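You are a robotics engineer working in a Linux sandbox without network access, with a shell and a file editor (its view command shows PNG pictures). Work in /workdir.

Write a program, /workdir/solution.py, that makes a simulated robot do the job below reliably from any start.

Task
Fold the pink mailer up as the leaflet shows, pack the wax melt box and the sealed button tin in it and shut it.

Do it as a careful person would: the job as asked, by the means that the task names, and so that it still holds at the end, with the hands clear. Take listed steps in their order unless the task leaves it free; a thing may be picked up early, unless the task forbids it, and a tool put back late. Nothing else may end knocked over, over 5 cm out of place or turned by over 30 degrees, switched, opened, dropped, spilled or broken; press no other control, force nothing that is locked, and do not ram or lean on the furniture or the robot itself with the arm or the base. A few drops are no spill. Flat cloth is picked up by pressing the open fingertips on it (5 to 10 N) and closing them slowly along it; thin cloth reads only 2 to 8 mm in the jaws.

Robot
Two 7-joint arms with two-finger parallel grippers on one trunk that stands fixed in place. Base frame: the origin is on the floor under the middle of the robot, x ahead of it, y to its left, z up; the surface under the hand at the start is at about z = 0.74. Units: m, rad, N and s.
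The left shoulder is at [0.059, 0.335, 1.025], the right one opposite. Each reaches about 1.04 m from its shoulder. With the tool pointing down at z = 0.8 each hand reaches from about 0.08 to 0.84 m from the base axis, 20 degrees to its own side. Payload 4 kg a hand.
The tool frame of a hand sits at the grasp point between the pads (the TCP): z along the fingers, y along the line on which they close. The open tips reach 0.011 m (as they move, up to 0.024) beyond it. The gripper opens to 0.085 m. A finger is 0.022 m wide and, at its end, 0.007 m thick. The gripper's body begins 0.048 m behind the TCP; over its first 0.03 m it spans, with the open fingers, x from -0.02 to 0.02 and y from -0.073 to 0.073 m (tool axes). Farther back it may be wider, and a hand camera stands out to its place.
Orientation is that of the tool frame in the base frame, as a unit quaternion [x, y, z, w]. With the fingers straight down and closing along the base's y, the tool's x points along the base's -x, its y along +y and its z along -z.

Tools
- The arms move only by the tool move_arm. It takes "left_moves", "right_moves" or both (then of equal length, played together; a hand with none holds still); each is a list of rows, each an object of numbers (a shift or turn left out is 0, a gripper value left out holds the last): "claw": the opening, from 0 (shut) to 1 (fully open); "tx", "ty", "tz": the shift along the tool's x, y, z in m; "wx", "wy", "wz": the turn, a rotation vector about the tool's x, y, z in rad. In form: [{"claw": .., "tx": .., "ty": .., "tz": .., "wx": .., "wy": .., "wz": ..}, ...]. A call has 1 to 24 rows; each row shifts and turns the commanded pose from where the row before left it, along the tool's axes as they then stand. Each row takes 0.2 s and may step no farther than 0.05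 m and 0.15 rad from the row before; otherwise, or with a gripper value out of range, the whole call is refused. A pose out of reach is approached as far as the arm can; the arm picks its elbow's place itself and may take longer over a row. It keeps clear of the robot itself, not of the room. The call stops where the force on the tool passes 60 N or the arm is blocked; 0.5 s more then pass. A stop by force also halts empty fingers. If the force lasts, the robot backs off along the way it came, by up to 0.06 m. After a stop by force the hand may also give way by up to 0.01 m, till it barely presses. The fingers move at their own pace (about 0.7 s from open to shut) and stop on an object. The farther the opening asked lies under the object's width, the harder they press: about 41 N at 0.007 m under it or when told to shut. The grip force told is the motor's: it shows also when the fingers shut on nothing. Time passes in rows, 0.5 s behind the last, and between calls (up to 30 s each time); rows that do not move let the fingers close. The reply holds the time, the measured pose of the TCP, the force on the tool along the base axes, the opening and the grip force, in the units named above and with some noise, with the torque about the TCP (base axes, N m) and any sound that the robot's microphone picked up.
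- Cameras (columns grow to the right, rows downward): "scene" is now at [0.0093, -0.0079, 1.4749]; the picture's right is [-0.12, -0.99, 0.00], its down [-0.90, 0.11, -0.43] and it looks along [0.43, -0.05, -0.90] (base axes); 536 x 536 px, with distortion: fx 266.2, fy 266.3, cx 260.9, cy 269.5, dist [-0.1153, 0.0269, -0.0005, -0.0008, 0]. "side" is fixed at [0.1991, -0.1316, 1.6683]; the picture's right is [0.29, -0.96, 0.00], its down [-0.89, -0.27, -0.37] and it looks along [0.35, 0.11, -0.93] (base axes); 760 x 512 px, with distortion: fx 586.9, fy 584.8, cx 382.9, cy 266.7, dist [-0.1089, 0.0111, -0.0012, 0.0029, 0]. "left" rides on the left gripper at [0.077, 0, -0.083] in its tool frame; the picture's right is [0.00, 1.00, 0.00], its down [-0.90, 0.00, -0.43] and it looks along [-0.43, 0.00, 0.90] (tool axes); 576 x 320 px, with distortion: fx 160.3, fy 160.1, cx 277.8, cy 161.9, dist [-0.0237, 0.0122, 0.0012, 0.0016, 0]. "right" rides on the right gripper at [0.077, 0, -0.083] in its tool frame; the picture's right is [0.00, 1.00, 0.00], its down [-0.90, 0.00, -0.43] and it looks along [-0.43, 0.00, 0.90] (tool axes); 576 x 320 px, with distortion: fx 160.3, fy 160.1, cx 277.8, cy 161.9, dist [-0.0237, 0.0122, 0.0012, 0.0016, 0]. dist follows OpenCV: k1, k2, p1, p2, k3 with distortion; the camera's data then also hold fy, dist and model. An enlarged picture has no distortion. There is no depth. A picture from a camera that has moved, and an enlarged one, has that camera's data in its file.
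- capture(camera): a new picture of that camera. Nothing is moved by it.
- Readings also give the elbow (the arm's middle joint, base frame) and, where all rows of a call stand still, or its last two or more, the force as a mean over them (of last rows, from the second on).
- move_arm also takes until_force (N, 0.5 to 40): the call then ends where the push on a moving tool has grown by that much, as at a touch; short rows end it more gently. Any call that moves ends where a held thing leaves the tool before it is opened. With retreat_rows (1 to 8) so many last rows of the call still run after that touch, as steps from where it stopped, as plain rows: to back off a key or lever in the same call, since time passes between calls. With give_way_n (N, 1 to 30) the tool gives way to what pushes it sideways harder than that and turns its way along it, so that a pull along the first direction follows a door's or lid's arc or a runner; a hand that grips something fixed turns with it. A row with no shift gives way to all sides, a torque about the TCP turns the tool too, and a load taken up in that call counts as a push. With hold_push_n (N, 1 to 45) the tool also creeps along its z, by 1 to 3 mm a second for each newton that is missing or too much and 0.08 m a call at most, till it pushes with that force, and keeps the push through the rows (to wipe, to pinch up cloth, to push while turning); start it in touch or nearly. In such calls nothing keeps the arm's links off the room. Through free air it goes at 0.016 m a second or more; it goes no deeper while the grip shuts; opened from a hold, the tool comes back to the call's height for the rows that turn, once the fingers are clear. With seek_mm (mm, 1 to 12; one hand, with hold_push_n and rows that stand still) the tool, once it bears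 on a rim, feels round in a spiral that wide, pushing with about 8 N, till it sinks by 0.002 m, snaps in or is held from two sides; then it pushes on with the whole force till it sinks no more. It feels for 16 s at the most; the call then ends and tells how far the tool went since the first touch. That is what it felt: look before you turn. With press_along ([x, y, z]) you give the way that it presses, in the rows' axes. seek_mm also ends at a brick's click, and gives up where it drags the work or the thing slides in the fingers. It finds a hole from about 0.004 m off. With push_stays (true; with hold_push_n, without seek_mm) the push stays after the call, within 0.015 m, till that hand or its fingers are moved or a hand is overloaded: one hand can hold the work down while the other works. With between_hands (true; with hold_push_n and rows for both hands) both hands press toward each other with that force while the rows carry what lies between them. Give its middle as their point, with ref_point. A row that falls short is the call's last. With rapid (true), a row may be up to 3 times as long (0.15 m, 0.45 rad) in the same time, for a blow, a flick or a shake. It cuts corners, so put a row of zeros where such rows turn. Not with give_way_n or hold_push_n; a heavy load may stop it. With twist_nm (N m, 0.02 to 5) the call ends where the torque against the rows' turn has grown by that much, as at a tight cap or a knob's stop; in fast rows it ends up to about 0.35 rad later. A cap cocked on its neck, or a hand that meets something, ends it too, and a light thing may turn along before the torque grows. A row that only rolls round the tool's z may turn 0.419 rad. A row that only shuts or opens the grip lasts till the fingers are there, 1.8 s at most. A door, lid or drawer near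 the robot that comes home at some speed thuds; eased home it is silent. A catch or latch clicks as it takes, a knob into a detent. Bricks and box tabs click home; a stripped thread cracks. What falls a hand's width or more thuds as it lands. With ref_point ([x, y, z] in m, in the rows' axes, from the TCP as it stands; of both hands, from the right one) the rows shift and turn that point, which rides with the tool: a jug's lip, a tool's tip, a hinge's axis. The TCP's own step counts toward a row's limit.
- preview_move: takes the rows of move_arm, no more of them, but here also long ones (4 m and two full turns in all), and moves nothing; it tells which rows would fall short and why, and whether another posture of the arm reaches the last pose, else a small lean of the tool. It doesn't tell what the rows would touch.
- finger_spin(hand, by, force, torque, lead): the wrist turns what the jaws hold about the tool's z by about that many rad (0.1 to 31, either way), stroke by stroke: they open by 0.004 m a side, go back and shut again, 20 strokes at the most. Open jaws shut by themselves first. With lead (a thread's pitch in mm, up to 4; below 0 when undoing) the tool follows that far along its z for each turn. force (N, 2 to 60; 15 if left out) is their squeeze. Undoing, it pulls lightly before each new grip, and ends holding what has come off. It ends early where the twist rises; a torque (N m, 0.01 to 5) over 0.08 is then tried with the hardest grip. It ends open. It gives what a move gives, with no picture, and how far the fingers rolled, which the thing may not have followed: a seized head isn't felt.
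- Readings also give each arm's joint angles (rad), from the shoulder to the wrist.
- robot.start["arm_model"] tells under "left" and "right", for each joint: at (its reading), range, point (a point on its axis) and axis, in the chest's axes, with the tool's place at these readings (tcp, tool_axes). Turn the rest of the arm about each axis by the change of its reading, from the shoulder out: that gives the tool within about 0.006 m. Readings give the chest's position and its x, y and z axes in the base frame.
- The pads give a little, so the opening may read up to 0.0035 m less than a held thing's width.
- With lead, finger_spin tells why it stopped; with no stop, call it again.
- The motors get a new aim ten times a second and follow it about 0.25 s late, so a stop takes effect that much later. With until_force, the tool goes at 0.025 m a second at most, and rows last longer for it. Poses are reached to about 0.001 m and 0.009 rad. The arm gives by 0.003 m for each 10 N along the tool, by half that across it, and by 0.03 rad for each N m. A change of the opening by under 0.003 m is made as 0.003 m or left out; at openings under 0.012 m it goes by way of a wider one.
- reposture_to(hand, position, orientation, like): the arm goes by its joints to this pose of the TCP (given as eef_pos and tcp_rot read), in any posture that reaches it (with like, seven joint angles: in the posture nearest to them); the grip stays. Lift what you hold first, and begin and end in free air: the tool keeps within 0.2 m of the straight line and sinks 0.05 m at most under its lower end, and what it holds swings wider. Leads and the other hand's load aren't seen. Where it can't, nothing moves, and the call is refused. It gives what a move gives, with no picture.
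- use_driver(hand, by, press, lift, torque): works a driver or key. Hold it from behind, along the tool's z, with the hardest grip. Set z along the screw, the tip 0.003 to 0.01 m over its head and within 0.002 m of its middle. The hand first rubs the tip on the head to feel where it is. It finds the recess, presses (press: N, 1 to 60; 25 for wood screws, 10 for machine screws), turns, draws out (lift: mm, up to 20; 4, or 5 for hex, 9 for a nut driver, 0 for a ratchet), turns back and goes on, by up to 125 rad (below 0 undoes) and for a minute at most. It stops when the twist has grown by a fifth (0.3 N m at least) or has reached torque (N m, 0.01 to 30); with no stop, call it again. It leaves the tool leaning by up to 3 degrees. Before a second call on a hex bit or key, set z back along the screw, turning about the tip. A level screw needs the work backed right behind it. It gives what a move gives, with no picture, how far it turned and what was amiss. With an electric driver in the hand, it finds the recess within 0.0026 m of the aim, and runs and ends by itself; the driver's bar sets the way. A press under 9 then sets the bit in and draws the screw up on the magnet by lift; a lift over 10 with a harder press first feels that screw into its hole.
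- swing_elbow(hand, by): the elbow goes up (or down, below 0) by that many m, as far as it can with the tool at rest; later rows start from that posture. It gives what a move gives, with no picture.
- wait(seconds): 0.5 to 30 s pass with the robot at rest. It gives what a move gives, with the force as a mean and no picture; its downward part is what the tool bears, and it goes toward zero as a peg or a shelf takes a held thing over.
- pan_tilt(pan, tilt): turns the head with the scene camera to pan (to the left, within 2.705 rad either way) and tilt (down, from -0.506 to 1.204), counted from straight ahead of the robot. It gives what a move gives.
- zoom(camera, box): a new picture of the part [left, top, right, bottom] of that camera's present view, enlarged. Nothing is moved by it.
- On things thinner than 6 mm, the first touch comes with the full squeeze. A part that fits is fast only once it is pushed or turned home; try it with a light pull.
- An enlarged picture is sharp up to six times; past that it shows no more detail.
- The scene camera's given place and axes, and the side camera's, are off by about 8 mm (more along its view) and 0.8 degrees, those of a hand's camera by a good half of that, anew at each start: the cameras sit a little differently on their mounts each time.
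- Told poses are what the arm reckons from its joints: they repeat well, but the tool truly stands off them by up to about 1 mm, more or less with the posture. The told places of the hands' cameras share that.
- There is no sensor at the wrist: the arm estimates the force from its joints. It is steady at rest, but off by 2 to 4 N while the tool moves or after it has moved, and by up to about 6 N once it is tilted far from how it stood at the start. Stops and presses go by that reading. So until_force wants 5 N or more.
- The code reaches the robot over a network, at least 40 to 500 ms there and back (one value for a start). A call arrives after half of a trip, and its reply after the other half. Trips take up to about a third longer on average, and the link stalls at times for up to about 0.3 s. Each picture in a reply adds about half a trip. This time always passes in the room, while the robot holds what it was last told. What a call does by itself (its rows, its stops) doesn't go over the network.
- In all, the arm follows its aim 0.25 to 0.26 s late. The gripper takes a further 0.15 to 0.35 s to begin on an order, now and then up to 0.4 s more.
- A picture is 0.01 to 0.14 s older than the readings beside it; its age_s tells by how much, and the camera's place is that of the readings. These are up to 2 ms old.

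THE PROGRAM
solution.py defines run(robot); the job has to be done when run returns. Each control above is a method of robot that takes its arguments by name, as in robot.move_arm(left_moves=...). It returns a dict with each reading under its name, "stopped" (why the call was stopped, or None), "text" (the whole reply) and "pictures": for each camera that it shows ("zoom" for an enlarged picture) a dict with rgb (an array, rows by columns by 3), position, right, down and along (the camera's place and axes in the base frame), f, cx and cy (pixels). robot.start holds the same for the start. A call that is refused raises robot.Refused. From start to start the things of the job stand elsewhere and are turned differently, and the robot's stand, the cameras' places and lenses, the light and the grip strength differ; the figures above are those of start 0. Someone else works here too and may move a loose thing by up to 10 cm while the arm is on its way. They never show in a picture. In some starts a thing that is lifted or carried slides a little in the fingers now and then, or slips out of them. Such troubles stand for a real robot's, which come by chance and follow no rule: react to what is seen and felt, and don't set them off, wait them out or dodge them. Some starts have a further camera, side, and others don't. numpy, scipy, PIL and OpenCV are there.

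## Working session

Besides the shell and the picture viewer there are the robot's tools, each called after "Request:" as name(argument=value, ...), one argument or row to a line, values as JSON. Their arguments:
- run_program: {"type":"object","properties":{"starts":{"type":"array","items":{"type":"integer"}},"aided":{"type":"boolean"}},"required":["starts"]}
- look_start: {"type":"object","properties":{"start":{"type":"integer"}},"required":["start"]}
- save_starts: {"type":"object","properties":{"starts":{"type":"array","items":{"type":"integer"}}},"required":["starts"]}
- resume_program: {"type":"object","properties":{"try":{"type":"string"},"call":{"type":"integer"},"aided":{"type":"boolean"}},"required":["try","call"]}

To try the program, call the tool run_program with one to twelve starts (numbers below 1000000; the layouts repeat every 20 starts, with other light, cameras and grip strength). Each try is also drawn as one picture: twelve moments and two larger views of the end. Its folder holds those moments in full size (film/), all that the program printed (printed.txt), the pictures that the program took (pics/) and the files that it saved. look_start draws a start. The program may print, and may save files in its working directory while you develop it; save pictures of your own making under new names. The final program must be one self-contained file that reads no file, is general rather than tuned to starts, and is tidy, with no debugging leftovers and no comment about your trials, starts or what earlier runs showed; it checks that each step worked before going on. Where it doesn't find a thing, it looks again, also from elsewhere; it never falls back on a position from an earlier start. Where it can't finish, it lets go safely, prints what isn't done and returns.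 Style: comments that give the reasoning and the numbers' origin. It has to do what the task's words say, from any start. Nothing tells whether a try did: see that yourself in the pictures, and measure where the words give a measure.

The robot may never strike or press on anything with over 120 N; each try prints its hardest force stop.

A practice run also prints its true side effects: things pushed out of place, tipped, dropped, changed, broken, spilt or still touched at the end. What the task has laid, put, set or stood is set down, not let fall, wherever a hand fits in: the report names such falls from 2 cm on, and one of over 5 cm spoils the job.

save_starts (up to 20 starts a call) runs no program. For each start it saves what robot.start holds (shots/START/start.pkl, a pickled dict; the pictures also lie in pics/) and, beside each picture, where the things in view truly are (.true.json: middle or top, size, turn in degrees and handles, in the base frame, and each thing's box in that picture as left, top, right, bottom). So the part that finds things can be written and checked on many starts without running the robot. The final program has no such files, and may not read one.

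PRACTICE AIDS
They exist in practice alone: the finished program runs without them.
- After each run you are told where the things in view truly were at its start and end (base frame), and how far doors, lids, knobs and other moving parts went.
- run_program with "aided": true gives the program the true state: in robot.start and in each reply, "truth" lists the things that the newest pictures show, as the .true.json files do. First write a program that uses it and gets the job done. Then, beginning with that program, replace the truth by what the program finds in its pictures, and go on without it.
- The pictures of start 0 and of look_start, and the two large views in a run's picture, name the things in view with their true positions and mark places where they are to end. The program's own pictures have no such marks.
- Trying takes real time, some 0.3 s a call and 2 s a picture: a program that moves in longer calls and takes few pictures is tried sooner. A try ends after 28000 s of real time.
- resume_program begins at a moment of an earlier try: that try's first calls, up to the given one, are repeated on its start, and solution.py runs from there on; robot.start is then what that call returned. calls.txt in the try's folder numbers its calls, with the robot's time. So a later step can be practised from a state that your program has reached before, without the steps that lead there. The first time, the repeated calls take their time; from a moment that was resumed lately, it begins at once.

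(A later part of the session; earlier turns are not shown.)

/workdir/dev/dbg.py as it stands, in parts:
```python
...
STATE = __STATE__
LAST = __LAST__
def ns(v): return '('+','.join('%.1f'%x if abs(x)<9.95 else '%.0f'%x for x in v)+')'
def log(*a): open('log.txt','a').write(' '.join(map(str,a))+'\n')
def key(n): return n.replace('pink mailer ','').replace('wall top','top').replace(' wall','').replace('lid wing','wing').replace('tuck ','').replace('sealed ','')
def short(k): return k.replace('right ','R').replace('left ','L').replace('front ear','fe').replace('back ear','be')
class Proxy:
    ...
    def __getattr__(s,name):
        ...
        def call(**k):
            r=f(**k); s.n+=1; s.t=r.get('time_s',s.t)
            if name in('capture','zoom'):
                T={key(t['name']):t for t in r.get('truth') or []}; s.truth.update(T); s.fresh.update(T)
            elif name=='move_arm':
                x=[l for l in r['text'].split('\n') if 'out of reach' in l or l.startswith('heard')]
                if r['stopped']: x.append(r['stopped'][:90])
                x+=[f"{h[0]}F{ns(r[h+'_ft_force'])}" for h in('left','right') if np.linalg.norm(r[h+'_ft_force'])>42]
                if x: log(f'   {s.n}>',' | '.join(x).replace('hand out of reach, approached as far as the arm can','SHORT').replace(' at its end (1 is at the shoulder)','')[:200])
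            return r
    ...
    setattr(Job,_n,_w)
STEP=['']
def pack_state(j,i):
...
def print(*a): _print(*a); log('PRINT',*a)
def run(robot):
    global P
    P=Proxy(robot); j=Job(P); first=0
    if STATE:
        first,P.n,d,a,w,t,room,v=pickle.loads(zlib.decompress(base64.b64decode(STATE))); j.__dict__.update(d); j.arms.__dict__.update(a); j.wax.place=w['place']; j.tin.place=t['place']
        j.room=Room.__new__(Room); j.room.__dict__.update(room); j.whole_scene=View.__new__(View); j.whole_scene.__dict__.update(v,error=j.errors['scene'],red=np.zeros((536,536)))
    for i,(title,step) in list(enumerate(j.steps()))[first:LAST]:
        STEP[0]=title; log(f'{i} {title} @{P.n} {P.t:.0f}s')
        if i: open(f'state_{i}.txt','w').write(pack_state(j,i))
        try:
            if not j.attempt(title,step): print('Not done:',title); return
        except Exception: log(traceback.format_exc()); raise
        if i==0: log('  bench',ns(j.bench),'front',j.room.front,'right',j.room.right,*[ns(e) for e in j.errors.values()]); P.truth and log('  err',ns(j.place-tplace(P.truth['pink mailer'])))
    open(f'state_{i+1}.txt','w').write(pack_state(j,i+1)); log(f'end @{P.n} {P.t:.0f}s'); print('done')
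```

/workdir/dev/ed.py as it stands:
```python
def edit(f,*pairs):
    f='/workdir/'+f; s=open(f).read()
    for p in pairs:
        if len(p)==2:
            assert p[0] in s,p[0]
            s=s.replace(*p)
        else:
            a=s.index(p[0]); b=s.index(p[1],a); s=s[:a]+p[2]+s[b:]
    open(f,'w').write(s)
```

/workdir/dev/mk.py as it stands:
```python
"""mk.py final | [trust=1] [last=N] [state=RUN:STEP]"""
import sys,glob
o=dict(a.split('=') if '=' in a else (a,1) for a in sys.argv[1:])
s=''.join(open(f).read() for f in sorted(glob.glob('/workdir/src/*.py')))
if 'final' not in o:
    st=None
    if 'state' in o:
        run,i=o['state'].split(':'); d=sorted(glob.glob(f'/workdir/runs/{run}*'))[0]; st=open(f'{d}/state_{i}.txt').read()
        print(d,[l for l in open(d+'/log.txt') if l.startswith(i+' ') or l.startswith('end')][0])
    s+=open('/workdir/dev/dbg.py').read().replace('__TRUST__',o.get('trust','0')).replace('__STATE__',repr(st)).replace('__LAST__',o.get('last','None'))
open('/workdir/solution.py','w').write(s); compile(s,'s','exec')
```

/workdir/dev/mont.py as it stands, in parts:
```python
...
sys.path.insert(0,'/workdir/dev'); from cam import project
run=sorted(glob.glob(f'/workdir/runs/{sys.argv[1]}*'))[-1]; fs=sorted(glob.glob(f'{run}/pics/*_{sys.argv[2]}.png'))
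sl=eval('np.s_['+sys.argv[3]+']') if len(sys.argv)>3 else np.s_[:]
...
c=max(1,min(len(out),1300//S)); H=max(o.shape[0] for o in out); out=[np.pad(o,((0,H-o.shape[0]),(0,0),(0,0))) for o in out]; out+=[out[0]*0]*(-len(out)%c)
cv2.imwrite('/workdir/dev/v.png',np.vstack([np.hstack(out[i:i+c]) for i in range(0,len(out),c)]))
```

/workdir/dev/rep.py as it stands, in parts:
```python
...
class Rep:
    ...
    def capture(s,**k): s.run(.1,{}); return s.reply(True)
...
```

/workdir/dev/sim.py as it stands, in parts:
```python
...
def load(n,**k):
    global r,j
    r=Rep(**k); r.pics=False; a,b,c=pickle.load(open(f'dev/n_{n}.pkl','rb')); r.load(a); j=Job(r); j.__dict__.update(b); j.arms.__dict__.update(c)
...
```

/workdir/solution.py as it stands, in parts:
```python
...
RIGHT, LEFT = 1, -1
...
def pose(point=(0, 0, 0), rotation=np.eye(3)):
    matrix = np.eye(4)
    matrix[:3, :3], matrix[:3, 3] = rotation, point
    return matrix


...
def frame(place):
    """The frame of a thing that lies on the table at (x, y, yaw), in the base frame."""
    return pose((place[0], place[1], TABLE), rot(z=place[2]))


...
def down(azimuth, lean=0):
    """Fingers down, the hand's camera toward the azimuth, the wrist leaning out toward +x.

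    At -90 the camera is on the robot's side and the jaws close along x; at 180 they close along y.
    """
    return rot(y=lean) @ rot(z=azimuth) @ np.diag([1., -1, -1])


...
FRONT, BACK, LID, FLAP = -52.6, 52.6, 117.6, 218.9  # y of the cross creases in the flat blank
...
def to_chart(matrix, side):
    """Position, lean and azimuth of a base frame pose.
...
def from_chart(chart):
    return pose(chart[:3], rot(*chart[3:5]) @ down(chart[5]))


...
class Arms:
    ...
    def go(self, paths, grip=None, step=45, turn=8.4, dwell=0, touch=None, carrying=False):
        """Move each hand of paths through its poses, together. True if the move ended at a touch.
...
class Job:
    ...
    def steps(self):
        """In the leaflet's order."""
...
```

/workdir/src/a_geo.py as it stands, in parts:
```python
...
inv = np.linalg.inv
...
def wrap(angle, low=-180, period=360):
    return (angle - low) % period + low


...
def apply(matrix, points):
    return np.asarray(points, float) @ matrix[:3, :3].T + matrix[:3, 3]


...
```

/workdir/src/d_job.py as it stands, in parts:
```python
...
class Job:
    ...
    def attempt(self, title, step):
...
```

View /workdir/runs/036_start9/film.png

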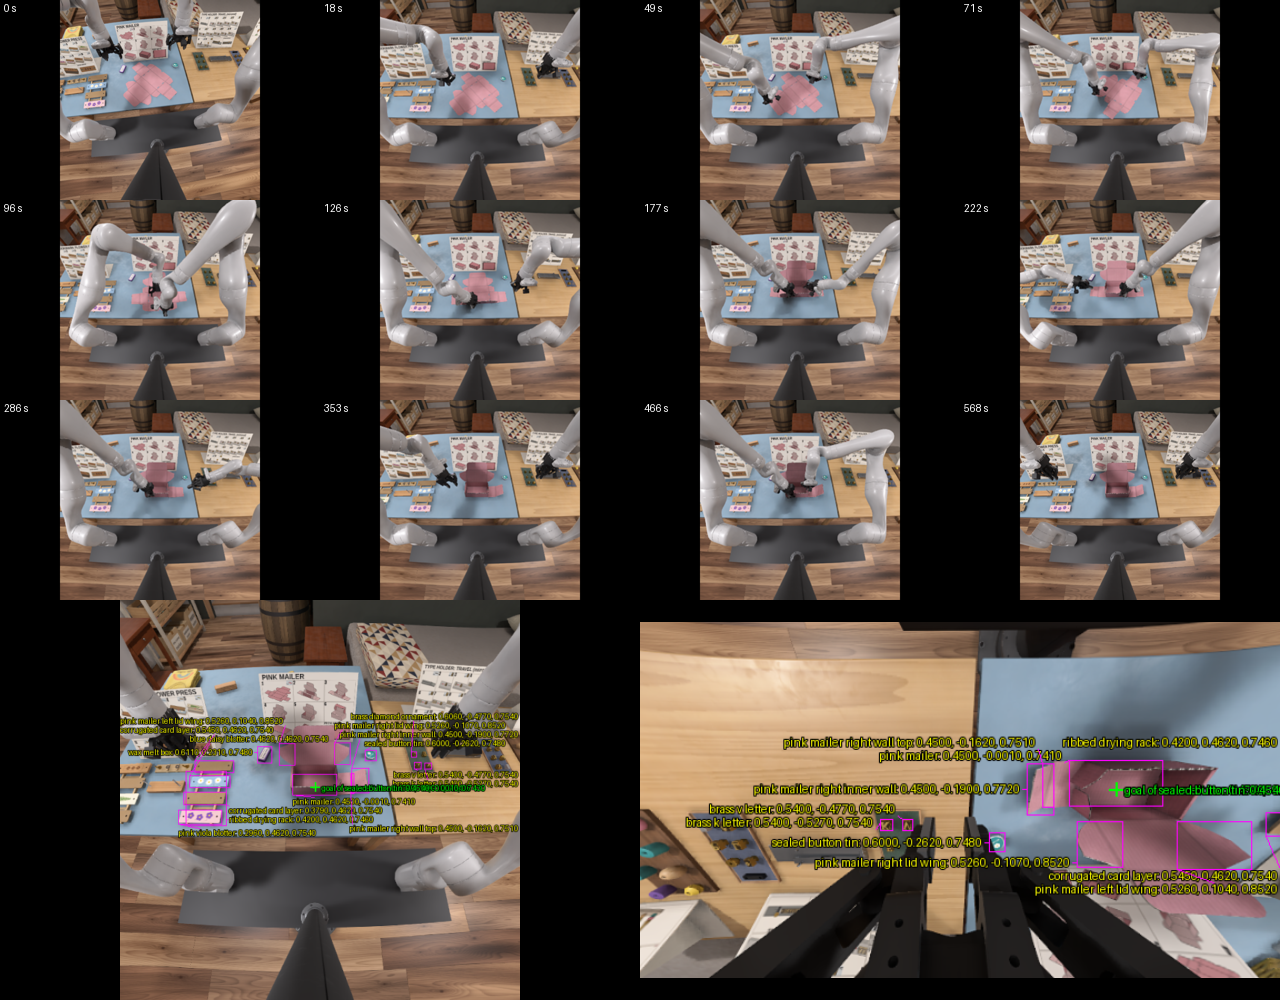

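```bash
cd /workdir && sed -n 158,200p runs/036_start9/calls.txt | cut -c1-250; ls runs/036_start9 runs/036_start9/film; ls runs/036_start9/pics | tail -40 | tr '\n' ' '
```

```text
158 267.8 s capture
159 268.1 s capture
160 273.5 s move_arm
161 274.6 s move_arm
162 276.2 s move_arm
163 277.7 s move_arm
164 278.7 s move_arm
165 280.2 s move_arm
166 285.6 s move_arm
167 288.7 s move_arm
168 290.4 s move_arm
169 291.4 s move_arm
170 293.4 s move_arm
171 295.5 s move_arm
172 297.2 s move_arm
173 299.0 s move_arm
174 300.5 s move_arm
175 301.7 s move_arm
176 302.8 s move_arm
177 304.0 s move_arm
178 305.1 s move_arm
179 306.5 s move_arm
180 308.0 s wait
181 309.8 s move_arm
182 310.7 s move_arm
183 311.9 s move_arm
184 313.2 s move_arm
185 314.7 s wait
186 316.5 s move_arm
187 317.4 s move_arm
188 318.4 s move_arm
189 319.7 s move_arm
190 321.3 s wait
191 323.0 s move_arm
192 324.0 s move_arm
193 324.9 s move_arm
194 326.1 s move_arm
195 327.2 s move_arm
196 331.3 s move_arm
197 331.4 s zoom
198 331.5 s capture
199 331.8 s capture
200 333.0 s move_arm
runs/036_start9:
calls.txt
data.pkl
film
film.png
log.txt
pics
printed.txt
solution.py
state_1.txt
state_2.txt
state_3.txt
state_4.txt
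state_5.txt
state_6.txt
state_7.txt

runs/036_start9/film:
00_0s.png
01_18s.png
02_49s.png
03_71s.png
04_96s.png
05_126s.png
06_177s.png
07_222s.png
08_286s.png
09_353s.png
10_466s.png
11_568s.png
190_left.json 190_left.png 191_side.json 191_side.png 232_zoom.json 232_zoom.png 233_right.json 233_right.png 234_side.json 234_side.png 247_zoom.json 247_zoom.png 248_left.json 248_left.png 284_zoom.json 284_zoom.png 285_right.json 285_right.png 286_side.json 286_side.png 298_zoom.json 298_zoom.png 299_left.json 299_left.png 335_zoom.json 335_zoom.png 336_right.json 336_right.png 337_side.json 337_side.png 349_zoom.json 349_zoom.png 350_left.json 350_left.png 386_zoom.json 386_zoom.png 387_right.json 387_right.png 388_side.json 388_side.png 
```

```bash
cd /workdir && python3 - <<'E'
exec(open('/workdir/dev/ed.py').read())
edit('dev/dbg.py',("LAST = __LAST__\n","LAST = __LAST__\nWATCH = __WATCH__\nTRIES = __TRIES__\n"),
("""                if x: log(f'   {s.n}>'""","""                if WATCH and STEP[0] and WATCH[0]<=STEPN[0]<=WATCH[-1]:
                    try: c=s.r.capture(camera='side')
                    except s.Refused: c=s.r.zoom(camera='scene',box=[150,150,380,340])
                    s.n+=1; T={key(t['name']):t for t in c.get('truth') or []}; im=list(c['pictures'].values())[0]['rgb']
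                    if im.shape[1]==760: im=im[60:400,150:650]
                    cv2.imwrite(f'w{s.n-1:03d}.jpg',im[:,:,::-1]); m=T.get('pink mailer'); F=inv(J[0].arms.frame)
                    log(f'   {s.n-1}w',*[f"{h[0]}{ns(apply(F,np.multiply(r[h+'_eef_pos'],1000)))}F{ns(F[:3,:3]@r[h+'_ft_force'])}w{r[h+'_opening']*1000:.1f}" for h in('left','right') if h+'_moves' in k],
                        'M'+ns([*apply(F,np.multiply(m['centre'],1000)),wrap(m['yaw']-J[0].place[2])]) if m else '',*[short(n)+'=%.0f'%t['now'] for n,t in sorted(T.items()) if 'now' in t and abs(t['now']-SEEN.get(n,0))>3 and not SEEN.update({n:t['now']})])
                if x: log(f'   {s.n}>'"""),
("STEP=['']","STEP=['']; STEPN=[0]; SEEN={}; J=[0]"),
("j=Job(P); first=0","j=J[0]=Job(P); first=0"),
("STEP[0]=title;","STEP[0]=title; STEPN[0]=i;"),
("if not j.attempt(title,step):","if TRIES: step(); continue\n            if not j.attempt(title,step):"))
edit('dev/mk.py',(".replace('__LAST__',o.get('last','None'))",".replace('__LAST__',o.get('last','None')).replace('__WATCH__','['+o.get('watch','')+']').replace('__TRIES__',o.get('once','0'))"))
E
cat > dev/wm.py <<'E'
"""wm.py RUN first last [cols]: montage of watch pictures"""
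import sys,glob,cv2,numpy as np
d=sorted(glob.glob(f'/workdir/runs/{sys.argv[1]}*'))[0]
want=eval(sys.argv[2]); cols=int(sys.argv[3]) if len(sys.argv)>3 else 3
ims=[]
for f in sorted(glob.glob(d+'/w*.jpg')):
    n=int(f[-7:-4])
    if n in want:
        im=cv2.imread(f); im=cv2.resize(im,(1260//cols,int(1260//cols*im.shape[0]/im.shape[1]))); cv2.putText(im,str(n),(4,18),0,.6,(0,255,255),2); ims.append(im)
while len(ims)%cols: ims.append(ims[0]*0)
cv2.imwrite('/workdir/dev/v.png',np.vstack([np.hstack(ims[i:i+cols]) for i in range(0,len(ims),cols)]))
E
python3 dev/mk.py trust=1 state=036_start9:7 watch=7 once=1 last=8
```

```text
/workdir/runs/036_start9 7 lock the right wall @159 268s
```

Request:
resume_program(
  try="036_start9",
  call=159,
  aided=true,
)

```text
start 9: the program crashed; ended at 335 s after 74 calls; force stops 0; side effects: order box front is still touched; picture: runs/037_start9/film.png
truly, at the start (base frame, m): pink mailer middle [0.468, -0.027, 0.741], turned 39.0 degrees; wax melt box middle [0.608, 0.234, 0.748], turned 159.0 degrees; pink mailer inside top [0.465, -0.024, 0.743], turned 39.0 degrees; sealed button tin middle [0.584, -0.243, 0.748], turned -40.0 degrees; pink mailer right lid wing middle [0.443, 0.17, 0.741], turned to 0.0 degrees (shut 90.0, open 0.0); pink mailer right back ear middle [0.503, 0.109, 0.741], turned to 0.0 degrees (shut 90.0, open 0.0); pink mailer left front ear middle [0.433, -0.163, 0.741], turned to -0.0 degrees (shut 90.0, open 0.0); pink mailer front wall middle [0.522, -0.093, 0.741], turned to 0.0 degrees (shut 90.0, open 0.0); pink mailer right wall top middle [0.593, 0.076, 0.741], turned to 0.0 degrees (shut 90.0, open 0.0); pink mailer right inner wall middle [0.621, 0.098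, 0.741], turned to 0.0 degrees (shut 90.0, open 0.0); pink mailer right outer wall middle [0.566, 0.053, 0.741], turned to -0.0 degrees (shut 90.0, open 0.0); pink mailer lid middle [0.361, 0.103, 0.741], turned to -0.0 degrees (shut 90.0, open 0.0); pink mailer tuck flap middle [0.311, 0.165, 0.741], turned to -0.0 degrees (shut 90.0, open 0.0); pink mailer left outer wall middle [0.37, -0.107, 0.741], turned to -0.0 degrees (shut 90.0, open 0.0); pink mailer back wall middle [0.414, 0.039, 0.741], turned to -0.0 degrees (shut 90.0, open 0.0); pink mailer left wall top middle [0.343, -0.13, 0.741], turned to 0.0 degrees (shut 90.0, open 0.0)
truly, at the end (base frame, m): pink mailer middle [0.454, 0.003, 0.742], turned -91.0 degrees; wax melt box middle [0.611, 0.231, 0.748], turned 163.0 degrees; pink mailer inside top [0.458, 0.003, 0.743], turned -91.0 degrees; sealed button tin middle [0.6, -0.262, 0.748], turned -50.0 degrees; pink mailer front wall middle [0.401, 0.004, 0.774], turned to 90.5 degrees (shut 90.0, open 0.0); pink mailer right inner wall middle [0.45, -0.187, 0.77], turned to -1.1 degrees (shut 90.0, open 0.0); pink mailer left front ear middle [0.426, 0.093, 0.772], turned to 89.5 degrees (shut 90.0, open 0.0); pink mailer left inner wall middle [0.455, 0.089, 0.776], turned to 100.3 degrees (shut 90.0, open 0.0); pink mailer left wall top middle [0.455, 0.093, 0.807], turned to 79.0 degrees (shut 90.0, open 0.0); pink mailer right wall top middle [0.451, -0.158, 0.75], turned to 30.2 degrees (shut 90.0, open 0.0); pink mailer left outer wall middle [0.455, 0.096, 0.774], turned to 89.7 degrees (shut 90.0, open 0.0); pink mailer right outer wall middle [0.451, -0.123, 0.745], turned to 5.7 degrees (shut 90.0, open 0.0); pink mailer left back ear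 middle [0.485, 0.092, 0.773], turned to 89.5 degrees (shut 90.0, open 0.0); pink mailer right front ear middle [0.422, -0.092, 0.772], turned to 75.6 degrees (shut 90.0, open 0.0); pink mailer right lid wing middle [0.53, -0.104, 0.852], turned to 0.7 degrees (shut 90.0, open 0.0); pink mailer right back ear middle [0.482, -0.091, 0.773], turned to 82.1 degrees (shut 90.0, open 0.0)
truly, parts that move: pink mailer right lid wing turns from 90 (shut) to 0 (open) degrees: 0 at the start, 0 to 5 on the way, 0.7 at the end; pink mailer right back ear turns from 90 (shut) to 0 (open) degrees: 0 at the start, -50.1 to 160.2 on the way, 82.1 at the end; pink mailer left front ear turns from 90 (shut) to 0 (open) degrees: -0 at the start, -5.5 to 153 on the way, 89.5 at the end; pink mailer front wall turns from 90 (shut) to 0 (open) degrees: 0 at the start, 0 to 137.6 on the way, 90.5 at the end; pink mailer right wall top turns from 90 (shut) to 0 (open) degrees: 0 at the start, -0.1 to 30.2 on the way, 30.2 at the end; pink mailer right inner wall turns from 90 (shut) to 0 (open) degrees: 0 at the start, -1.1 to 0.6 on the way, -1.1 at the end; pink mailer right outer wall turns from 90 (shut) to 0 (open) degrees: -0 at the start, -0 to 12.3 on the way, 5.7 at the end; pink mailer lid turns from 90 (shut) to 0 (open) degrees: -0 at the start, -53 to -0 on the way, -26.2 at the end
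Traceback (most recent call last):
  File "solution.py", line 1410, in run
    if TRIES: step(); continue
              ~~~~^^
  File "solution.py", line 1269, in <lambda>
    ('lock the right wall', lambda: self.side_wall(RIGHT)),
                                    ~~~~~~~~~~~~~~^^^^^^^
  File "solution.py", line 1105, in side_wall
    raise Failed(f'the {HAND[side]} wall has not locked')
<run_path>.Failed: the right wall has not locked
```

```bash
cd /workdir && head -24 runs/037_start9/log.txt | cut -c1-200; python3 dev/wm.py 037 "range(168,187)" 3
```

```text
7 lock the right wall @159 0s
   160w l(-87,-53,127)F(-0.5,-1.7,0.7)w50.5 M(0.5,-0.2,2.0,0.1) back=88 front=90 Lbe=90 Lfe=90 Linner=100 Louter=90 Ltop=79 lid=-26 Rbe=82 Rfe=76
   162w l(-30,-54,51)F(0.2,-0.1,0.7)w50.5 M(0.5,-0.2,2.0,0.1)
   164w l(-30,-53,52)F(2.1,-0.3,0.5)w2.7 M(0.5,-0.2,2.0,0.1)
   166w r(33,-53,51)F(1.6,0.2,-2.2)w49.7 M(0.5,-1.2,2.0,0.1)
   168w r(58,-53,106)F(-0.4,1.8,-2.8)w49.7 M(0.5,-1.2,2.0,0.1)
   170w r(171,-53,180)F(-1.5,2.9,-3.6)w49.7 M(0.5,-1.2,2.0,0.1)
   172w r(257,-17,109)F(-2.7,2.6,-3.3)w0.0 M(-0.5,-1.2,2.0,0.1)
   174w r(301,-0.3,73)F(0.4,0.6,-2.2)w0.0 M(0.5,-1.2,2.0,0.1)
   176w l(-45,-53,67)F(0.0,-1.2,-0.6)w2.7 r(282,-0.0,42)F(0.1,2.7,-2.4)w0.0 M(-3.5,-1.3,25,0.1)
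   178w r(219,-0.4,38)F(-0.7,0.5,-3.5)w0.0 M(-3.5,-1.3,25,0.1)
   180w l(-30,-53,52)F(1.0,0.0,0.0)w2.7 r(139,-0.0,116)F(-0.4,2.9,-4.2)w0.0 M(0.5,-1.2,2.0,0.1) Rtop=30
   182w r(152,-0.1,91)F(-1.7,3.0,-2.3)w44.0 M(0.5,-1.2,2.0,0.1) Router=6
   184w r(100,0.2,84)F(-1.5,1.7,-1.7)w44.0 M(0.5,-1.2,2.0,0.1) Rfe=79
   186w r(85,0.1,77)F(1.1,1.4,2.8)w44.3 M(0.5,-2.2,2.0,0.1)
   188w r(76,0.5,52)F(-1.3,0.7,0.0)w44.0 M(0.5,-1.2,2.0,0.1) Rfe=83
   190w r(80,0.4,52)F(-0.2,1.0,1.1)w35.9 M(0.5,-1.2,2.0,0.1)
   192w r(83,0.2,53)F(0.9,1.3,-0.4)w28.1 M(0.5,-1.2,2.0,0.1)
   194w r(88,0.4,53)F(0.0,-0.3,-1.8)w20.0 M(0.5,-1.2,2.0,0.1)
   196w r(91,0.5,54)F(0.4,0.0,-0.6)w13.2 M(0.5,-1.2,2.0,0.1)
   198w r(92,0.4,54)F(-0.4,-0.1,-0.2)w6.5 M(0.5,-1.2,2.0,0.1) Rbe=86 Rfe=86
   201w r(92,-0.0,37)F(1.3,0.7,-1.7)w6.5 M(0.5,-1.2,2.0,0.1)
   203w r(92,0.1,44)F(1.2,-1.0,-1.8)w6.5 M(0.5,-1.2,2.0,0.1)
   205w r(92,0.1,44)F(1.0,-1.0,-1.8)w16.5 M(0.5,-1.2,2.0,0.1) Rbe=82 Rfe=80
```

View /workdir/dev/v.png

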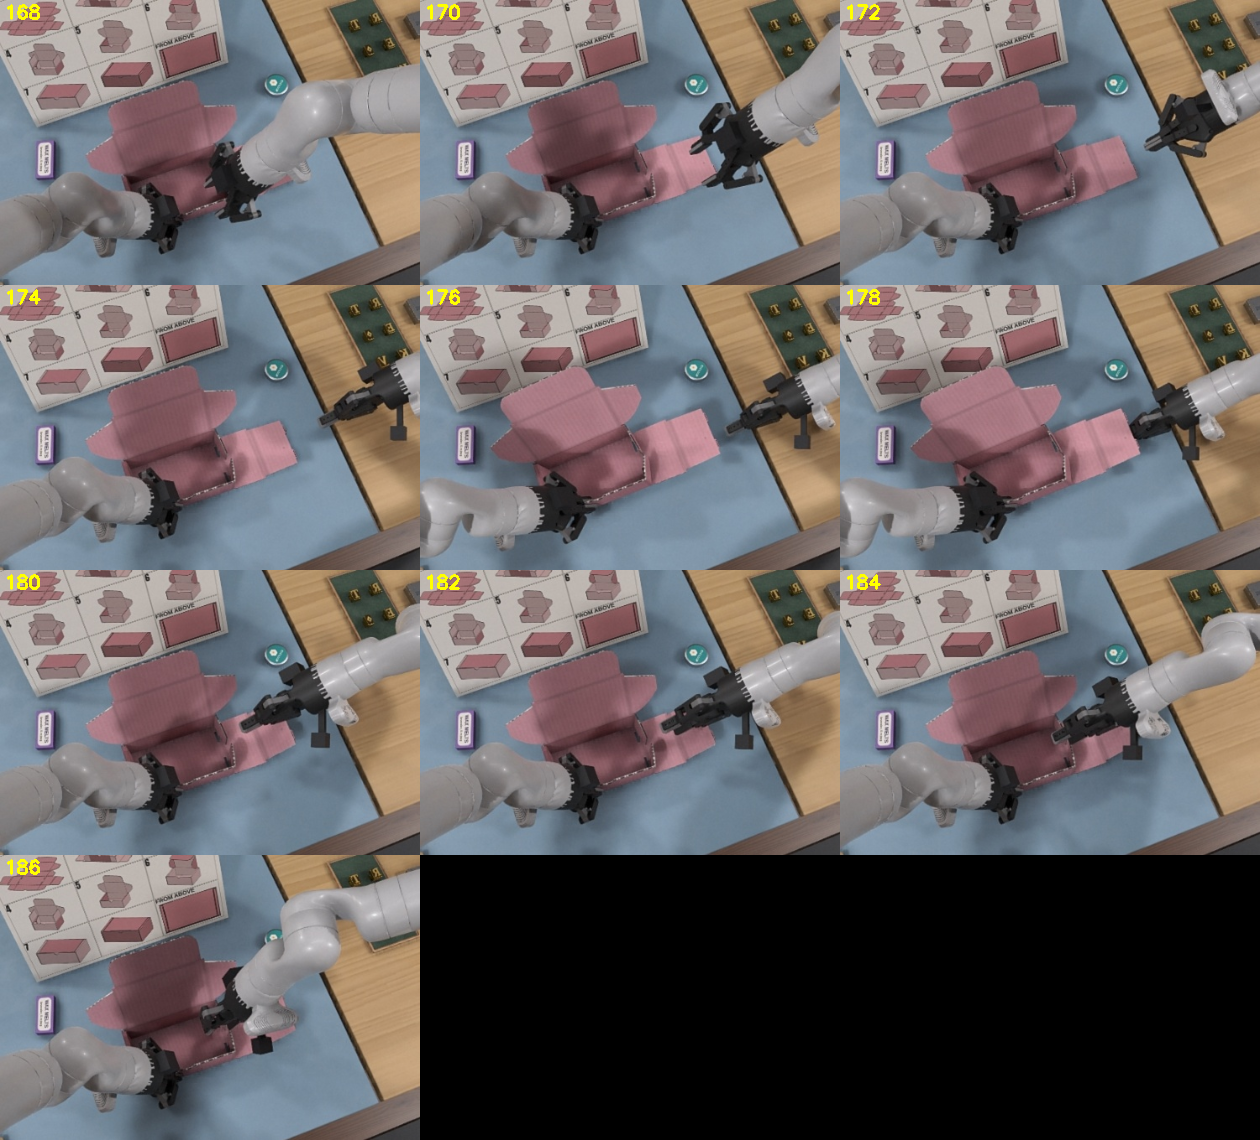

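```bash
cd /workdir && python3 - <<'E'
exec(open('/workdir/dev/ed.py').read())
edit('dev/dbg.py',("""w{r[h+'_opening']*1000:.1f}" for h""","""w{r[h+'_opening']*1000:.1f} q{ns(r[h+'_joint angles'])}" for h"""),
("""                if r['stopped']: x.append""","""                if any('out of reach' in l for l in x): x+=[h[0]+ns(r[h+'_joint angles']) for h in('left','right') if h+' hand out of reach' in r['text']]
                if r['stopped']: x.append"""))
E
cat dev/ik.py; cat dev/scan.py | cut -c1-250; cat dev/sim.py | cut -c1-250; python3 -c "
import pickle
s=pickle.load(open('/workdir/shots/0/start.pkl','rb'))
print([j['range'] for j in s['arm_model']['right']['joints']] if 'joints' in s['arm_model']['right'] else s['arm_model']['right'])"
python3 dev/mk.py trust=1 state=036_start5:3 watch=3 once=1 last=4
```

```text
import numpy as np, pickle
from scipy.spatial.transform import Rotation as Rot
S=pickle.load(open('/workdir/shots/0/start.pkl','rb'))
def rod(a,t):
    K=np.array([[0,-a[2],a[1]],[a[2],0,-a[0]],[-a[1],a[0],0]]); return np.eye(3)+np.sin(t)*K+(1-np.cos(t))*K@K
class Arm:
    def __init__(s,h):
        m=S['arm_model'][h]; s.at=np.array(m['at']); s.lim=np.array(m['range']); s.pt=np.array(m['point'])+[0,0,1.025]; s.ax=np.array(m['axis']); s.ax/=np.linalg.norm(s.ax,axis=1)[:,None]
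        s.tcp=np.array(m['tcp'])+[0,0,1.025]; s.R=np.array(m['tool_axes']).T; s.q=s.at.copy(); s.lo=s.q.copy(); s.hi=s.q.copy(); s.err=0
    def fk(s,q):
        R=np.eye(3);t=np.zeros(3);A=[];Pp=[]
        for i in range(7):
            A.append(R@s.ax[i]);Pp.append(R@s.pt[i]+t); r=rod(s.ax[i],q[i]-s.at[i]); t=t+R@(s.pt[i]-r@s.pt[i]); R=R@r
        return R@s.tcp+t,R@s.R,np.array(A),np.array(Pp)
    def track(s,p,R,n=4):
        for _ in range(n):
            p0,R0,A,Pp=s.fk(s.q); e=np.r_[p-p0,.3*Rot.from_matrix(R@R0.T).as_rotvec()]; J=np.vstack([np.cross(A,p0-Pp).T,.3*A.T])
            Ji=J.T@np.linalg.inv(J@J.T+1e-4*np.eye(6)); u=(s.q-s.lim.mean(1))/(np.ptp(s.lim,axis=1)/2)
            g=-.3*u**9; g[2]+=.05*(-.9-s.q[2])
            s.q=np.clip(s.q+np.clip(Ji@e+(np.eye(7)-Ji@J)@g,-.3,.3),s.lim[:,0],s.lim[:,1])
        s.err=max(s.err,np.linalg.norm(e)); s.lo=np.minimum(s.lo,s.q); s.hi=np.maximum(s.hi,s.q)
    def note(s):
        o=''.join(f' j{i+1}={v:.2f}' for i in range(7) for v,l in((s.lo[i],s.lim[i,0]),(s.hi[i],s.lim[i,1])) if abs(v-l)<.2)+(f' ERR{s.err*1000:.0f}' if s.err>.004 else '')
        s.lo=s.q.copy(); s.hi=s.q.copy(); s.err=0; return o
import sys,io,contextlib; sys.path.insert(0,'dev')
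from ik import Arm
for f in('core','steps'): exec(open(f'dev/{f}.py').read())
class Fake:
    def __init__(s):
        s.M={h:T(np.diag([-1.,1,-1]),[.43,-.3*SIGN[h],1.02]) for h in HANDS}; s.arm={h:Arm(h) for h in HANDS}
        for h in HANDS: s.arm[h].track(s.M[h][:3,3],s.M[h][:3,:3],30); s.arm[h].note()
        s.start=s.reply()
    def reply(s):
        r=dict(stopped=None,text='',time_s=0)
        for h in HANDS: r.update({h+'_eef_pos':s.M[h][:3,3],h+'_tcp_rot':Rot.from_matrix(s.M[h][:3,:3]).as_quat(),h+'_ft_force':[0,0,30],h+'_opening':.01})
        return r
    def move_arm(s,**k):
        for h in HANDS:
            for r in k.get(h+'_moves',[]):
                s.M[h]=s.M[h]@T(rv([r['wx'],r['wy'],r['wz']]),[r['tx'],r['ty'],r['tz']]); s.arm[h].track(s.M[h][:3,3],s.M[h][:3,:3],3)
        return s.reply()
    def wait(s,**k): return s.reply()
Bot.rep=lambda *a,**k:None; Bot.keep=lambda s:None
seq=eval(sys.argv[1])
for x,y in eval(sys.argv[2]):
    r=Fake(); b=Bot(r); b.F=T(Rz(-90),[x,y,740]); o=[]
    for st in seq:
        eval(st); n=[h[0]+v for h in HANDS if (v:=r.arm[h].note())]
        if n: o.append(st.replace('(b','(').replace('(,','(')+':'+','.join(n))
    print(x,y,*o)
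"""the program's motions on the replica, with the truth in place of the pictures. sim.py X Y FIRST LAST"""
import sys,pickle; sys.path.insert(0,'dev')
from rep import Rep
for f in('a_geo','b_arms','c_vis','d_job'): exec(open(f'src/{f}.py').read())
np.set_printoptions(precision=1,suppress=True,linewidth=200)
def key(n): return n.replace('pink mailer ','').replace('wall top','top').replace(' wall','').replace('lid wing','wing').replace('tuck ','')
def truth(r): return {key(t['name']):t for t in r.reply(True)['truth']}
def measure(s,hands=(),**ranges):
    T=truth(s.robot); m=T['pink mailer']; s.set_place([*m['centre'][:2]*1000,m['yaw']]); s.folds.update({k:T[k]['now'] for k in ranges}); return False
Job.measure=measure; Job.hand_view=Job.scene_view=lambda s,*a:None
def find(s,*a):
    t=truth(r)[{'button tin':'sealed button tin'}.get(s.name,s.name)]; return np.array([*t['centre'][:2]*1000,t['yaw']])
Item.find=find
_r=Rep.reply
def reply(s,*a,**k):
    x=_r(s,*a,**k); x['text']='heard: click'; return x
Rep.reply=reply
def make(x,y,**k):
    global r,j
    r=Rep((x/1000,y/1000),**k); r.pics=False; j=Job(r); j.set_place([x,y,-90]); j.hands_away(); return r,j
def play(a,b):
    for t,f in j.steps()[a:b]:
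        print(t); 
        try: f()
        except Failed as e: print('FAILED',e)
        r.report(1.5)
def save(n): pickle.dump((r.save(),{k:v for k,v in j.__dict__.items() if k not in('robot','arms')},{k:v for k,v in j.arms.__dict__.items() if k!='robot'}),open(f'dev/n_{n}.pkl','wb'))
def load(n,**k):
    global r,j
    r=Rep(**k); r.pics=False; a,b,c=pickle.load(open(f'dev/n_{n}.pkl','rb')); r.load(a); j=Job(r); j.__dict__.update(b); j.arms.__dict__.update(c)
exec(sys.argv[1])
{'at': [-0.403, 0.48084, -0.92223, 1.54217, 0.3913, 1.31388, 2.57628], 'range': [[-3.05433, 3.05433], [-2.19911, 2.19911], [-3.05433, 3.05433], [0.03491, 2.53073], [-3.05433, 3.05433], [-2.04204, 2.04204], [-3.05433, 3.05433]], 'point': [[0.06, -0.33, -0.1284], [0.0579, -0.3349, 0.0], [0.1449, -0.379, 0.1865], [0.2318, -0.4118, 0.3754], [0.3995, -0.2986, 0.3248], [0.4859, -0.2437, 0.2979], [0.4859, -0.2435, 0.1305]], 'axis': [[0.0, 0.0, 1.0], [0.3922, 0.9199, 0.0], [-0.4255, 0.1814, -0.8866], [-0.413, 0.8328, 0.3686], [-0.8171, -0.5176, 0.254], [-0.5352, 0.8447, -0.0003], [-0.0003, 0.0002, 1.0]], 'slides': [False, False, False, False, False, False, False], 'tcp': [0.4859, -0.2436, -0.0116], 'tool_axes': [[-1.0, 0.0005, -0.0003], [0.0005, 1.0, -0.0002], [0.0003, -0.0002, -1.0]]}
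/workdir/runs/036_start5 3 fold the back wall @71 126s
```

Request:
resume_program(
  try="036_start5",
  call=71,
  aided=true,
)

```text
start 5: the program ran to its end; ended at 197 s after 46 calls; force stops 0; side effects: order box front is still touched; picture: runs/038_start5/film.png
truly, at the start (base frame, m): pink mailer middle [0.453, -0.127, 0.741], turned -40.0 degrees; wax melt box middle [0.513, 0.176, 0.748], turned -124.0 degrees; pink mailer inside top [0.455, -0.124, 0.743], turned -40.0 degrees; sealed button tin middle [0.731, -0.321, 0.748], turned -84.0 degrees; pink mailer right front ear middle [0.485, -0.264, 0.741], turned to -0.0 degrees (shut 90.0, open 0.0); pink mailer left lid wing middle [0.48, 0.069, 0.741], turned to 0.0 degrees (shut 90.0, open 0.0); pink mailer right outer wall middle [0.549, -0.209, 0.741], turned to -0.0 degrees (shut 90.0, open 0.0); pink mailer front wall middle [0.398, -0.192, 0.741], turned to 0.0 degrees (shut 90.0, open 0.0); pink mailer left back ear middle [0.42, 0.009, 0.741], turned to 0.0 degrees (shut 90.0, open 0.0); pink mailer right wall top middle [0.577, -0.232, 0.741], turned to 0.0 degrees (shut 90.0, open 0.0); pink mailer right inner wall middle [0.603, -0.255, 0.741], turned to 0.0 degrees (shut 90.0, open 0.0); pink mailer lid middle [0.561, 0.001, 0.741], turned to -0.0 degrees (shut 90.0, open 0.0); pink mailer tuck flap middle [0.613, 0.062, 0.741], turned to -0.0 degrees (shut 90.0, open 0.0); pink mailer left wall top middle [0.329, -0.023, 0.741], turned to 0.0 degrees (shut 90.0, open 0.0); pink mailer right back ear middle [0.593, -0.136, 0.741], turned to 0.0 degrees (shut 90.0, open 0.0); pink mailer left outer wall middle [0.356, -0.046, 0.741], turned to -0.0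 degrees (shut 90.0, open 0.0)
truly, at the end (base frame, m): pink mailer middle [0.457, 0.003, 0.741], turned -90.0 degrees; wax melt box middle [0.629, 0.219, 0.748], turned -150.0 degrees; pink mailer inside top [0.461, 0.003, 0.743], turned -90.0 degrees; sealed button tin middle [0.731, -0.321, 0.748], turned -84.0 degrees; pink mailer front wall middle [0.404, 0.003, 0.774], turned to 89.9 degrees (shut 90.0, open 0.0); pink mailer left front ear middle [0.403, 0.116, 0.773], turned to -0.7 degrees (shut 90.0, open 0.0); pink mailer right wall top middle [0.458, -0.159, 0.742], turned to -0.0 degrees (shut 90.0, open 0.0); pink mailer right inner wall middle [0.458, -0.194, 0.742], turned to 0.0 degrees (shut 90.0, open 0.0); pink mailer right front ear middle [0.404, -0.11, 0.773], turned to -0.8 degrees (shut 90.0, open 0.0); pink mailer right outer wall middle [0.457, -0.123, 0.742], turned to 0.2 degrees (shut 90.0, open 0.0); pink mailer right lid wing middle [0.532, -0.102, 0.852], turned to 0.9 degrees (shut 90.0, open 0.0); pink mailer back wall middle [0.509, 0.004, 0.774], turned to 90.5 degrees (shut 90.0, open 0.0); pink mailer right back ear middle [0.523, -0.105, 0.773], turned to -36.7 degrees (shut 90.0, open 0.0); pink mailer left outer wall middle [0.456, 0.129, 0.742], turned to 0.3 degrees (shut 90.0, open 0.0); pink mailer lid middle [0.532, 0.004, 0.852], turned to -27.5 degrees (shut 90.0, open 0.0); pink mailer left back ear middle [0.522, 0.112, 0.773], turned to -36.7 degrees (shut 90.0, open 0.0)
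truly, parts that move: pink mailer right front ear turns from 90 (shut) to 0 (open) degrees: -0 at the start, -5.9 to -0 on the way, -0.8 at the end; pink mailer left lid wing turns from 90 (shut) to 0 (open) degrees: 0 at the start, 0 to 1.4 on the way, 1.4 at the end; pink mailer right outer wall turns from 90 (shut) to 0 (open) degrees: -0 at the start, -0 to 0.2 on the way, 0.2 at the end; pink mailer front wall turns from 90 (shut) to 0 (open) degrees: 0 at the start, 0 to 137.8 on the way, 89.9 at the end; pink mailer left back ear turns from 90 (shut) to 0 (open) degrees: 0 at the start, -36.7 to 1.4 on the way, -36.7 at the end; pink mailer right wall top turns from 90 (shut) to 0 (open) degrees: 0 at the start, -0.1 to 0 on the way, -0 at the end; pink mailer right inner wall turns from 90 (shut) to 0 (open) degrees: 0 at the start, 0 to 0.1 on the way, 0 at the end; pink mailer lid turns from 90 (shut) to 0 (open) degrees: -0 at the start, -57.2 to -0 on the way, -27.5 at the end
done
```

```bash
cd /workdir && cat runs/038_start5/log.txt | cut -c1-260; sed -n 72,86p runs/036_start5/calls.txt | tr '\n' ';'; cat runs/036_start5/printed.txt | head -3; python3 dev/wm.py 038 "range(80,100)" 3
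```

```text
3 fold the back wall @71 0s
   72w l(-68,-80,128)F(-1.8,-3.3,-2.4)w50.3 q(0.2,0.4,-0.7,2.4,-0.9,-0.1,-1.4) M(0.5,0.3,2.0,0.5) front=75
  75 M(388,-24,-87) err(-0.2,-0.7,-0.5)  
   76w l(-30,-63,47)F(-2.8,-1.1,-2.6)w50.3 q(0.3,0.8,-0.7,2.4,-0.8,-0.5,-1.5) M(-0.7,0.2,2.0,0.5)
   78w l(-30,-62,48)F(-2.5,-1.0,-2.6)w3.1 q(0.3,0.8,-0.7,2.4,-0.8,-0.5,-1.5) M(-0.7,0.2,2.0,-0.5)
   80w l(-30,-52,49)F(-1.4,-1.7,-0.6)w3.1 q(0.3,0.7,-0.5,2.2,-0.8,0.0,-1.4) M(-0.7,1.2,2.0,0.5) front=90
   82w r(260,120,225)F(0.8,-0.7,1.0)w49.5 q(-0.7,0.7,-1.0,1.6,0.1,1.1,0.1) M(-0.7,1.2,2.0,0.5)
   84w r(164,172,92)F(1.7,-4.4,0.4)w49.5 q(-0.8,1.5,-1.1,1.4,-0.1,1.0,0.4) M(-0.7,1.2,2.0,0.5)
   86w l(-50,-58,71)F(-2.2,-0.0,0.8)w3.1 q(-0.3,1.1,-1.1,2.5,-0.5,-0.6,-1.4) M(-11,1.7,32,0.5) front=82 Ltop=6
   88w r(92,172,68)F(2.3,-3.8,2.6)w49.5 q(-0.7,1.5,-1.1,1.5,-0.1,0.8,0.4) M(-11,0.7,32,0.5)
   90w r(93,172,68)F(2.8,-3.7,2.8)w3.1 q(-0.7,1.5,-1.1,1.5,-0.1,0.8,0.4) M(-12,0.7,35,0.5) Rwing=6
   92w l(-57,-1.9,46)F(-7.1,-5.2,0.7)w2.7 q(0.0,0.9,-0.9,2.4,-0.8,-0.7,-1.2) r(85,61,100)F(8.6,-1.8,13)w3.5 q(-1.0,2.1,-1.4,1.9,0.5,0.7,1.7) M(-26,67,1.0,-2.5) back=134 front=69 lid=-36 Rwing=0
   94w l(-57,-4.6,45)F(-8.0,-4.3,2.8)w3.1 q(0.1,0.9,-0.9,2.4,-0.7,-0.8,-1.3) r(85,52,95)F(8.3,-3.1,17)w4.3 q(-1.0,2.1,-1.4,1.9,0.5,0.7,1.8) M(-26,67,1.0,-2.5) back=139 front=65 Rbe=-5
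   96w r(106,-16,91)F(9.7,-5.9,23)w5.1 q(-1.0,2.0,-1.3,1.9,0.4,0.7,1.9) M(-5.0,-1.0,1.0,0.0) back=143 Rbe=-13
   98w r(106,-19,87)F(10,-6.5,26)w5.1 q(-1.0,2.1,-1.3,1.9,0.4,0.7,1.9) M(-5.0,-1.0,1.0,0.0) back=147 lid=-40 Rbe=-23
   100w r(106,-21,82)F(11,-7.9,29)w5.5 q(-1.0,2.1,-1.3,1.9,0.4,0.7,1.9) M(-5.0,-1.0,1.0,0.0) Rbe=-32
   103w r(106,-11,89)F(7.2,-2.3,5.6)w3.1 q(-1.0,2.0,-1.3,1.9,0.4,0.7,1.9) M(-4.0,-1.0,2.0,0.0) Rbe=-37
   105w r(103,-13,88)F(2.7,-3.7,4.1)w25.4 q(-1.0,2.0,-1.3,1.9,0.4,0.7,1.9) M(-2.0,-1.0,1.0,0.0) back=132 lid=-28
   107w l(-30,-51,50)F(-1.7,-1.1,-0.5)w2.7 q(0.4,0.7,-0.1,2.1,-1.0,0.4,-1.1) r(103,68,118)F(1.7,-4.7,3.6)w25.0 q(-0.9,1.9,-1.4,1.6,0.1,0.7,1.5) M(-3.0,2.0,2.0,0.0) back=92 front=90 Lbe=-37
   109w r(103,68,118)F(2.0,-4.6,3.3)w55.0 q(-0.9,1.9,-1.4,1.6,0.1,0.7,1.5) M(-3.0,2.0,2.0,0.0)
   111w r(184,68,117)F(2.0,-4.6,3.8)w55.0 q(-1.0,1.8,-1.3,1.6,0.1,0.9,1.5) M(-3.0,2.0,2.0,0.0)
   113w r(175,0.1,94)F(2.0,-1.1,0.5)w0.0 q(-0.8,1.1,-1.1,2.0,0.4,0.5,1.2) M(-3.0,2.0,1.0,0.0)
  117 M(457,4.5,-90) err(0.4,1.5,0.2) back=88/90 lid=-68/-28  
end @117 194s
PRINT done
72 131.7 s move_arm;73 132.0 s zoom;74 132.6 s capture;75 134.3 s move_arm;76 136.4 s move_arm;77 137.8 s move_arm;78 143.4 s move_arm;79 145.8 s move_arm;80 147.9 s move_arm;81 149.5 s move_arm;82 151.2 s move_arm;83 156.9 s move_arm;84 158.0 s move_arm;85 160.2 s move_arm;86 161.5 s move_arm;fold the back wall: the right hand does not hold the lid
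backing off: a pose is out of reach
fold the back wall: the left hand does not hold the front wall
```

View /workdir/dev/v.png

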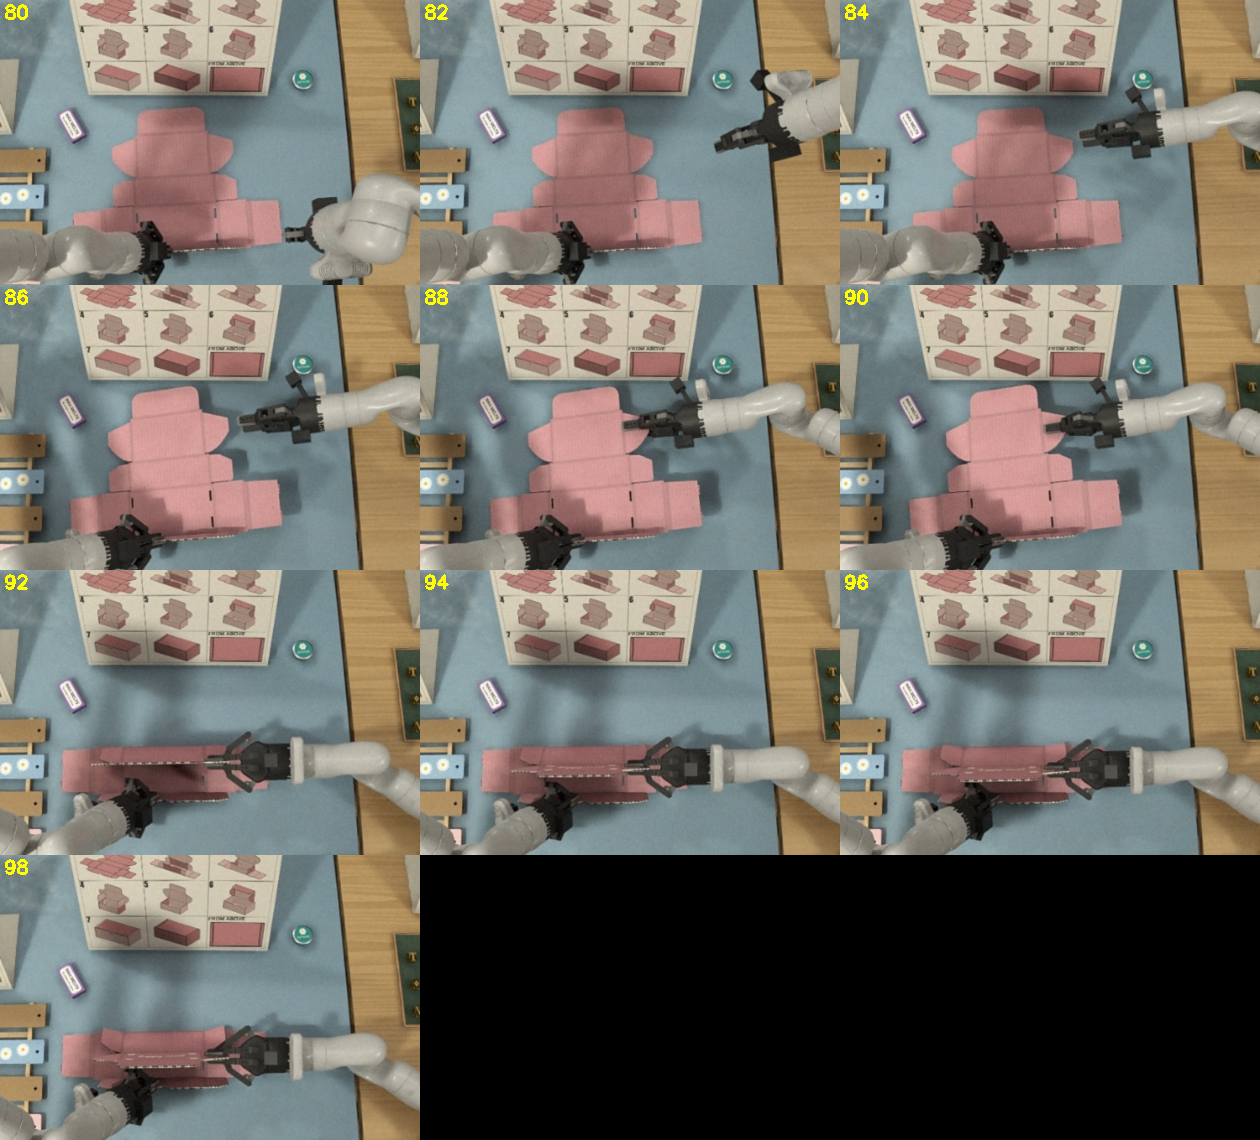

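```bash
cd /workdir && python3 dev/mk.py trust=1 state=036_start0:5 watch=5 once=1 last=6; cat >> dev/dbg.py <<'E'
E
python3 - <<'E'
s=open('/workdir/solution.py').read()
s=s.replace("    for i,(title,step) in list(enumerate(j.steps()))[first:LAST]:","""    log('q',ns(robot.start['right_joint angles']),ns(robot.start['left_joint angles']))
    a=to_chart(j.arms.command[RIGHT],RIGHT); b=to_chart(j.arms.frame@pose([150, FRONT, 170], down(0, 40)),RIGHT)
    for u in np.linspace(0,1,7)[1:]: j.arms.go({RIGHT:inv(j.arms.frame)@from_chart(a+(b-a)*u)})
    return
    for i,(title,step) in list(enumerate(j.steps()))[first:LAST]:""").replace("if WATCH and STEP[0] and WATCH[0]<=STEPN[0]<=WATCH[-1]:","if 1:")
open('/workdir/solution.py','w').write(s)
E
```

```text
/workdir/runs/036_start0 5 fold the left ears @98 192s
```

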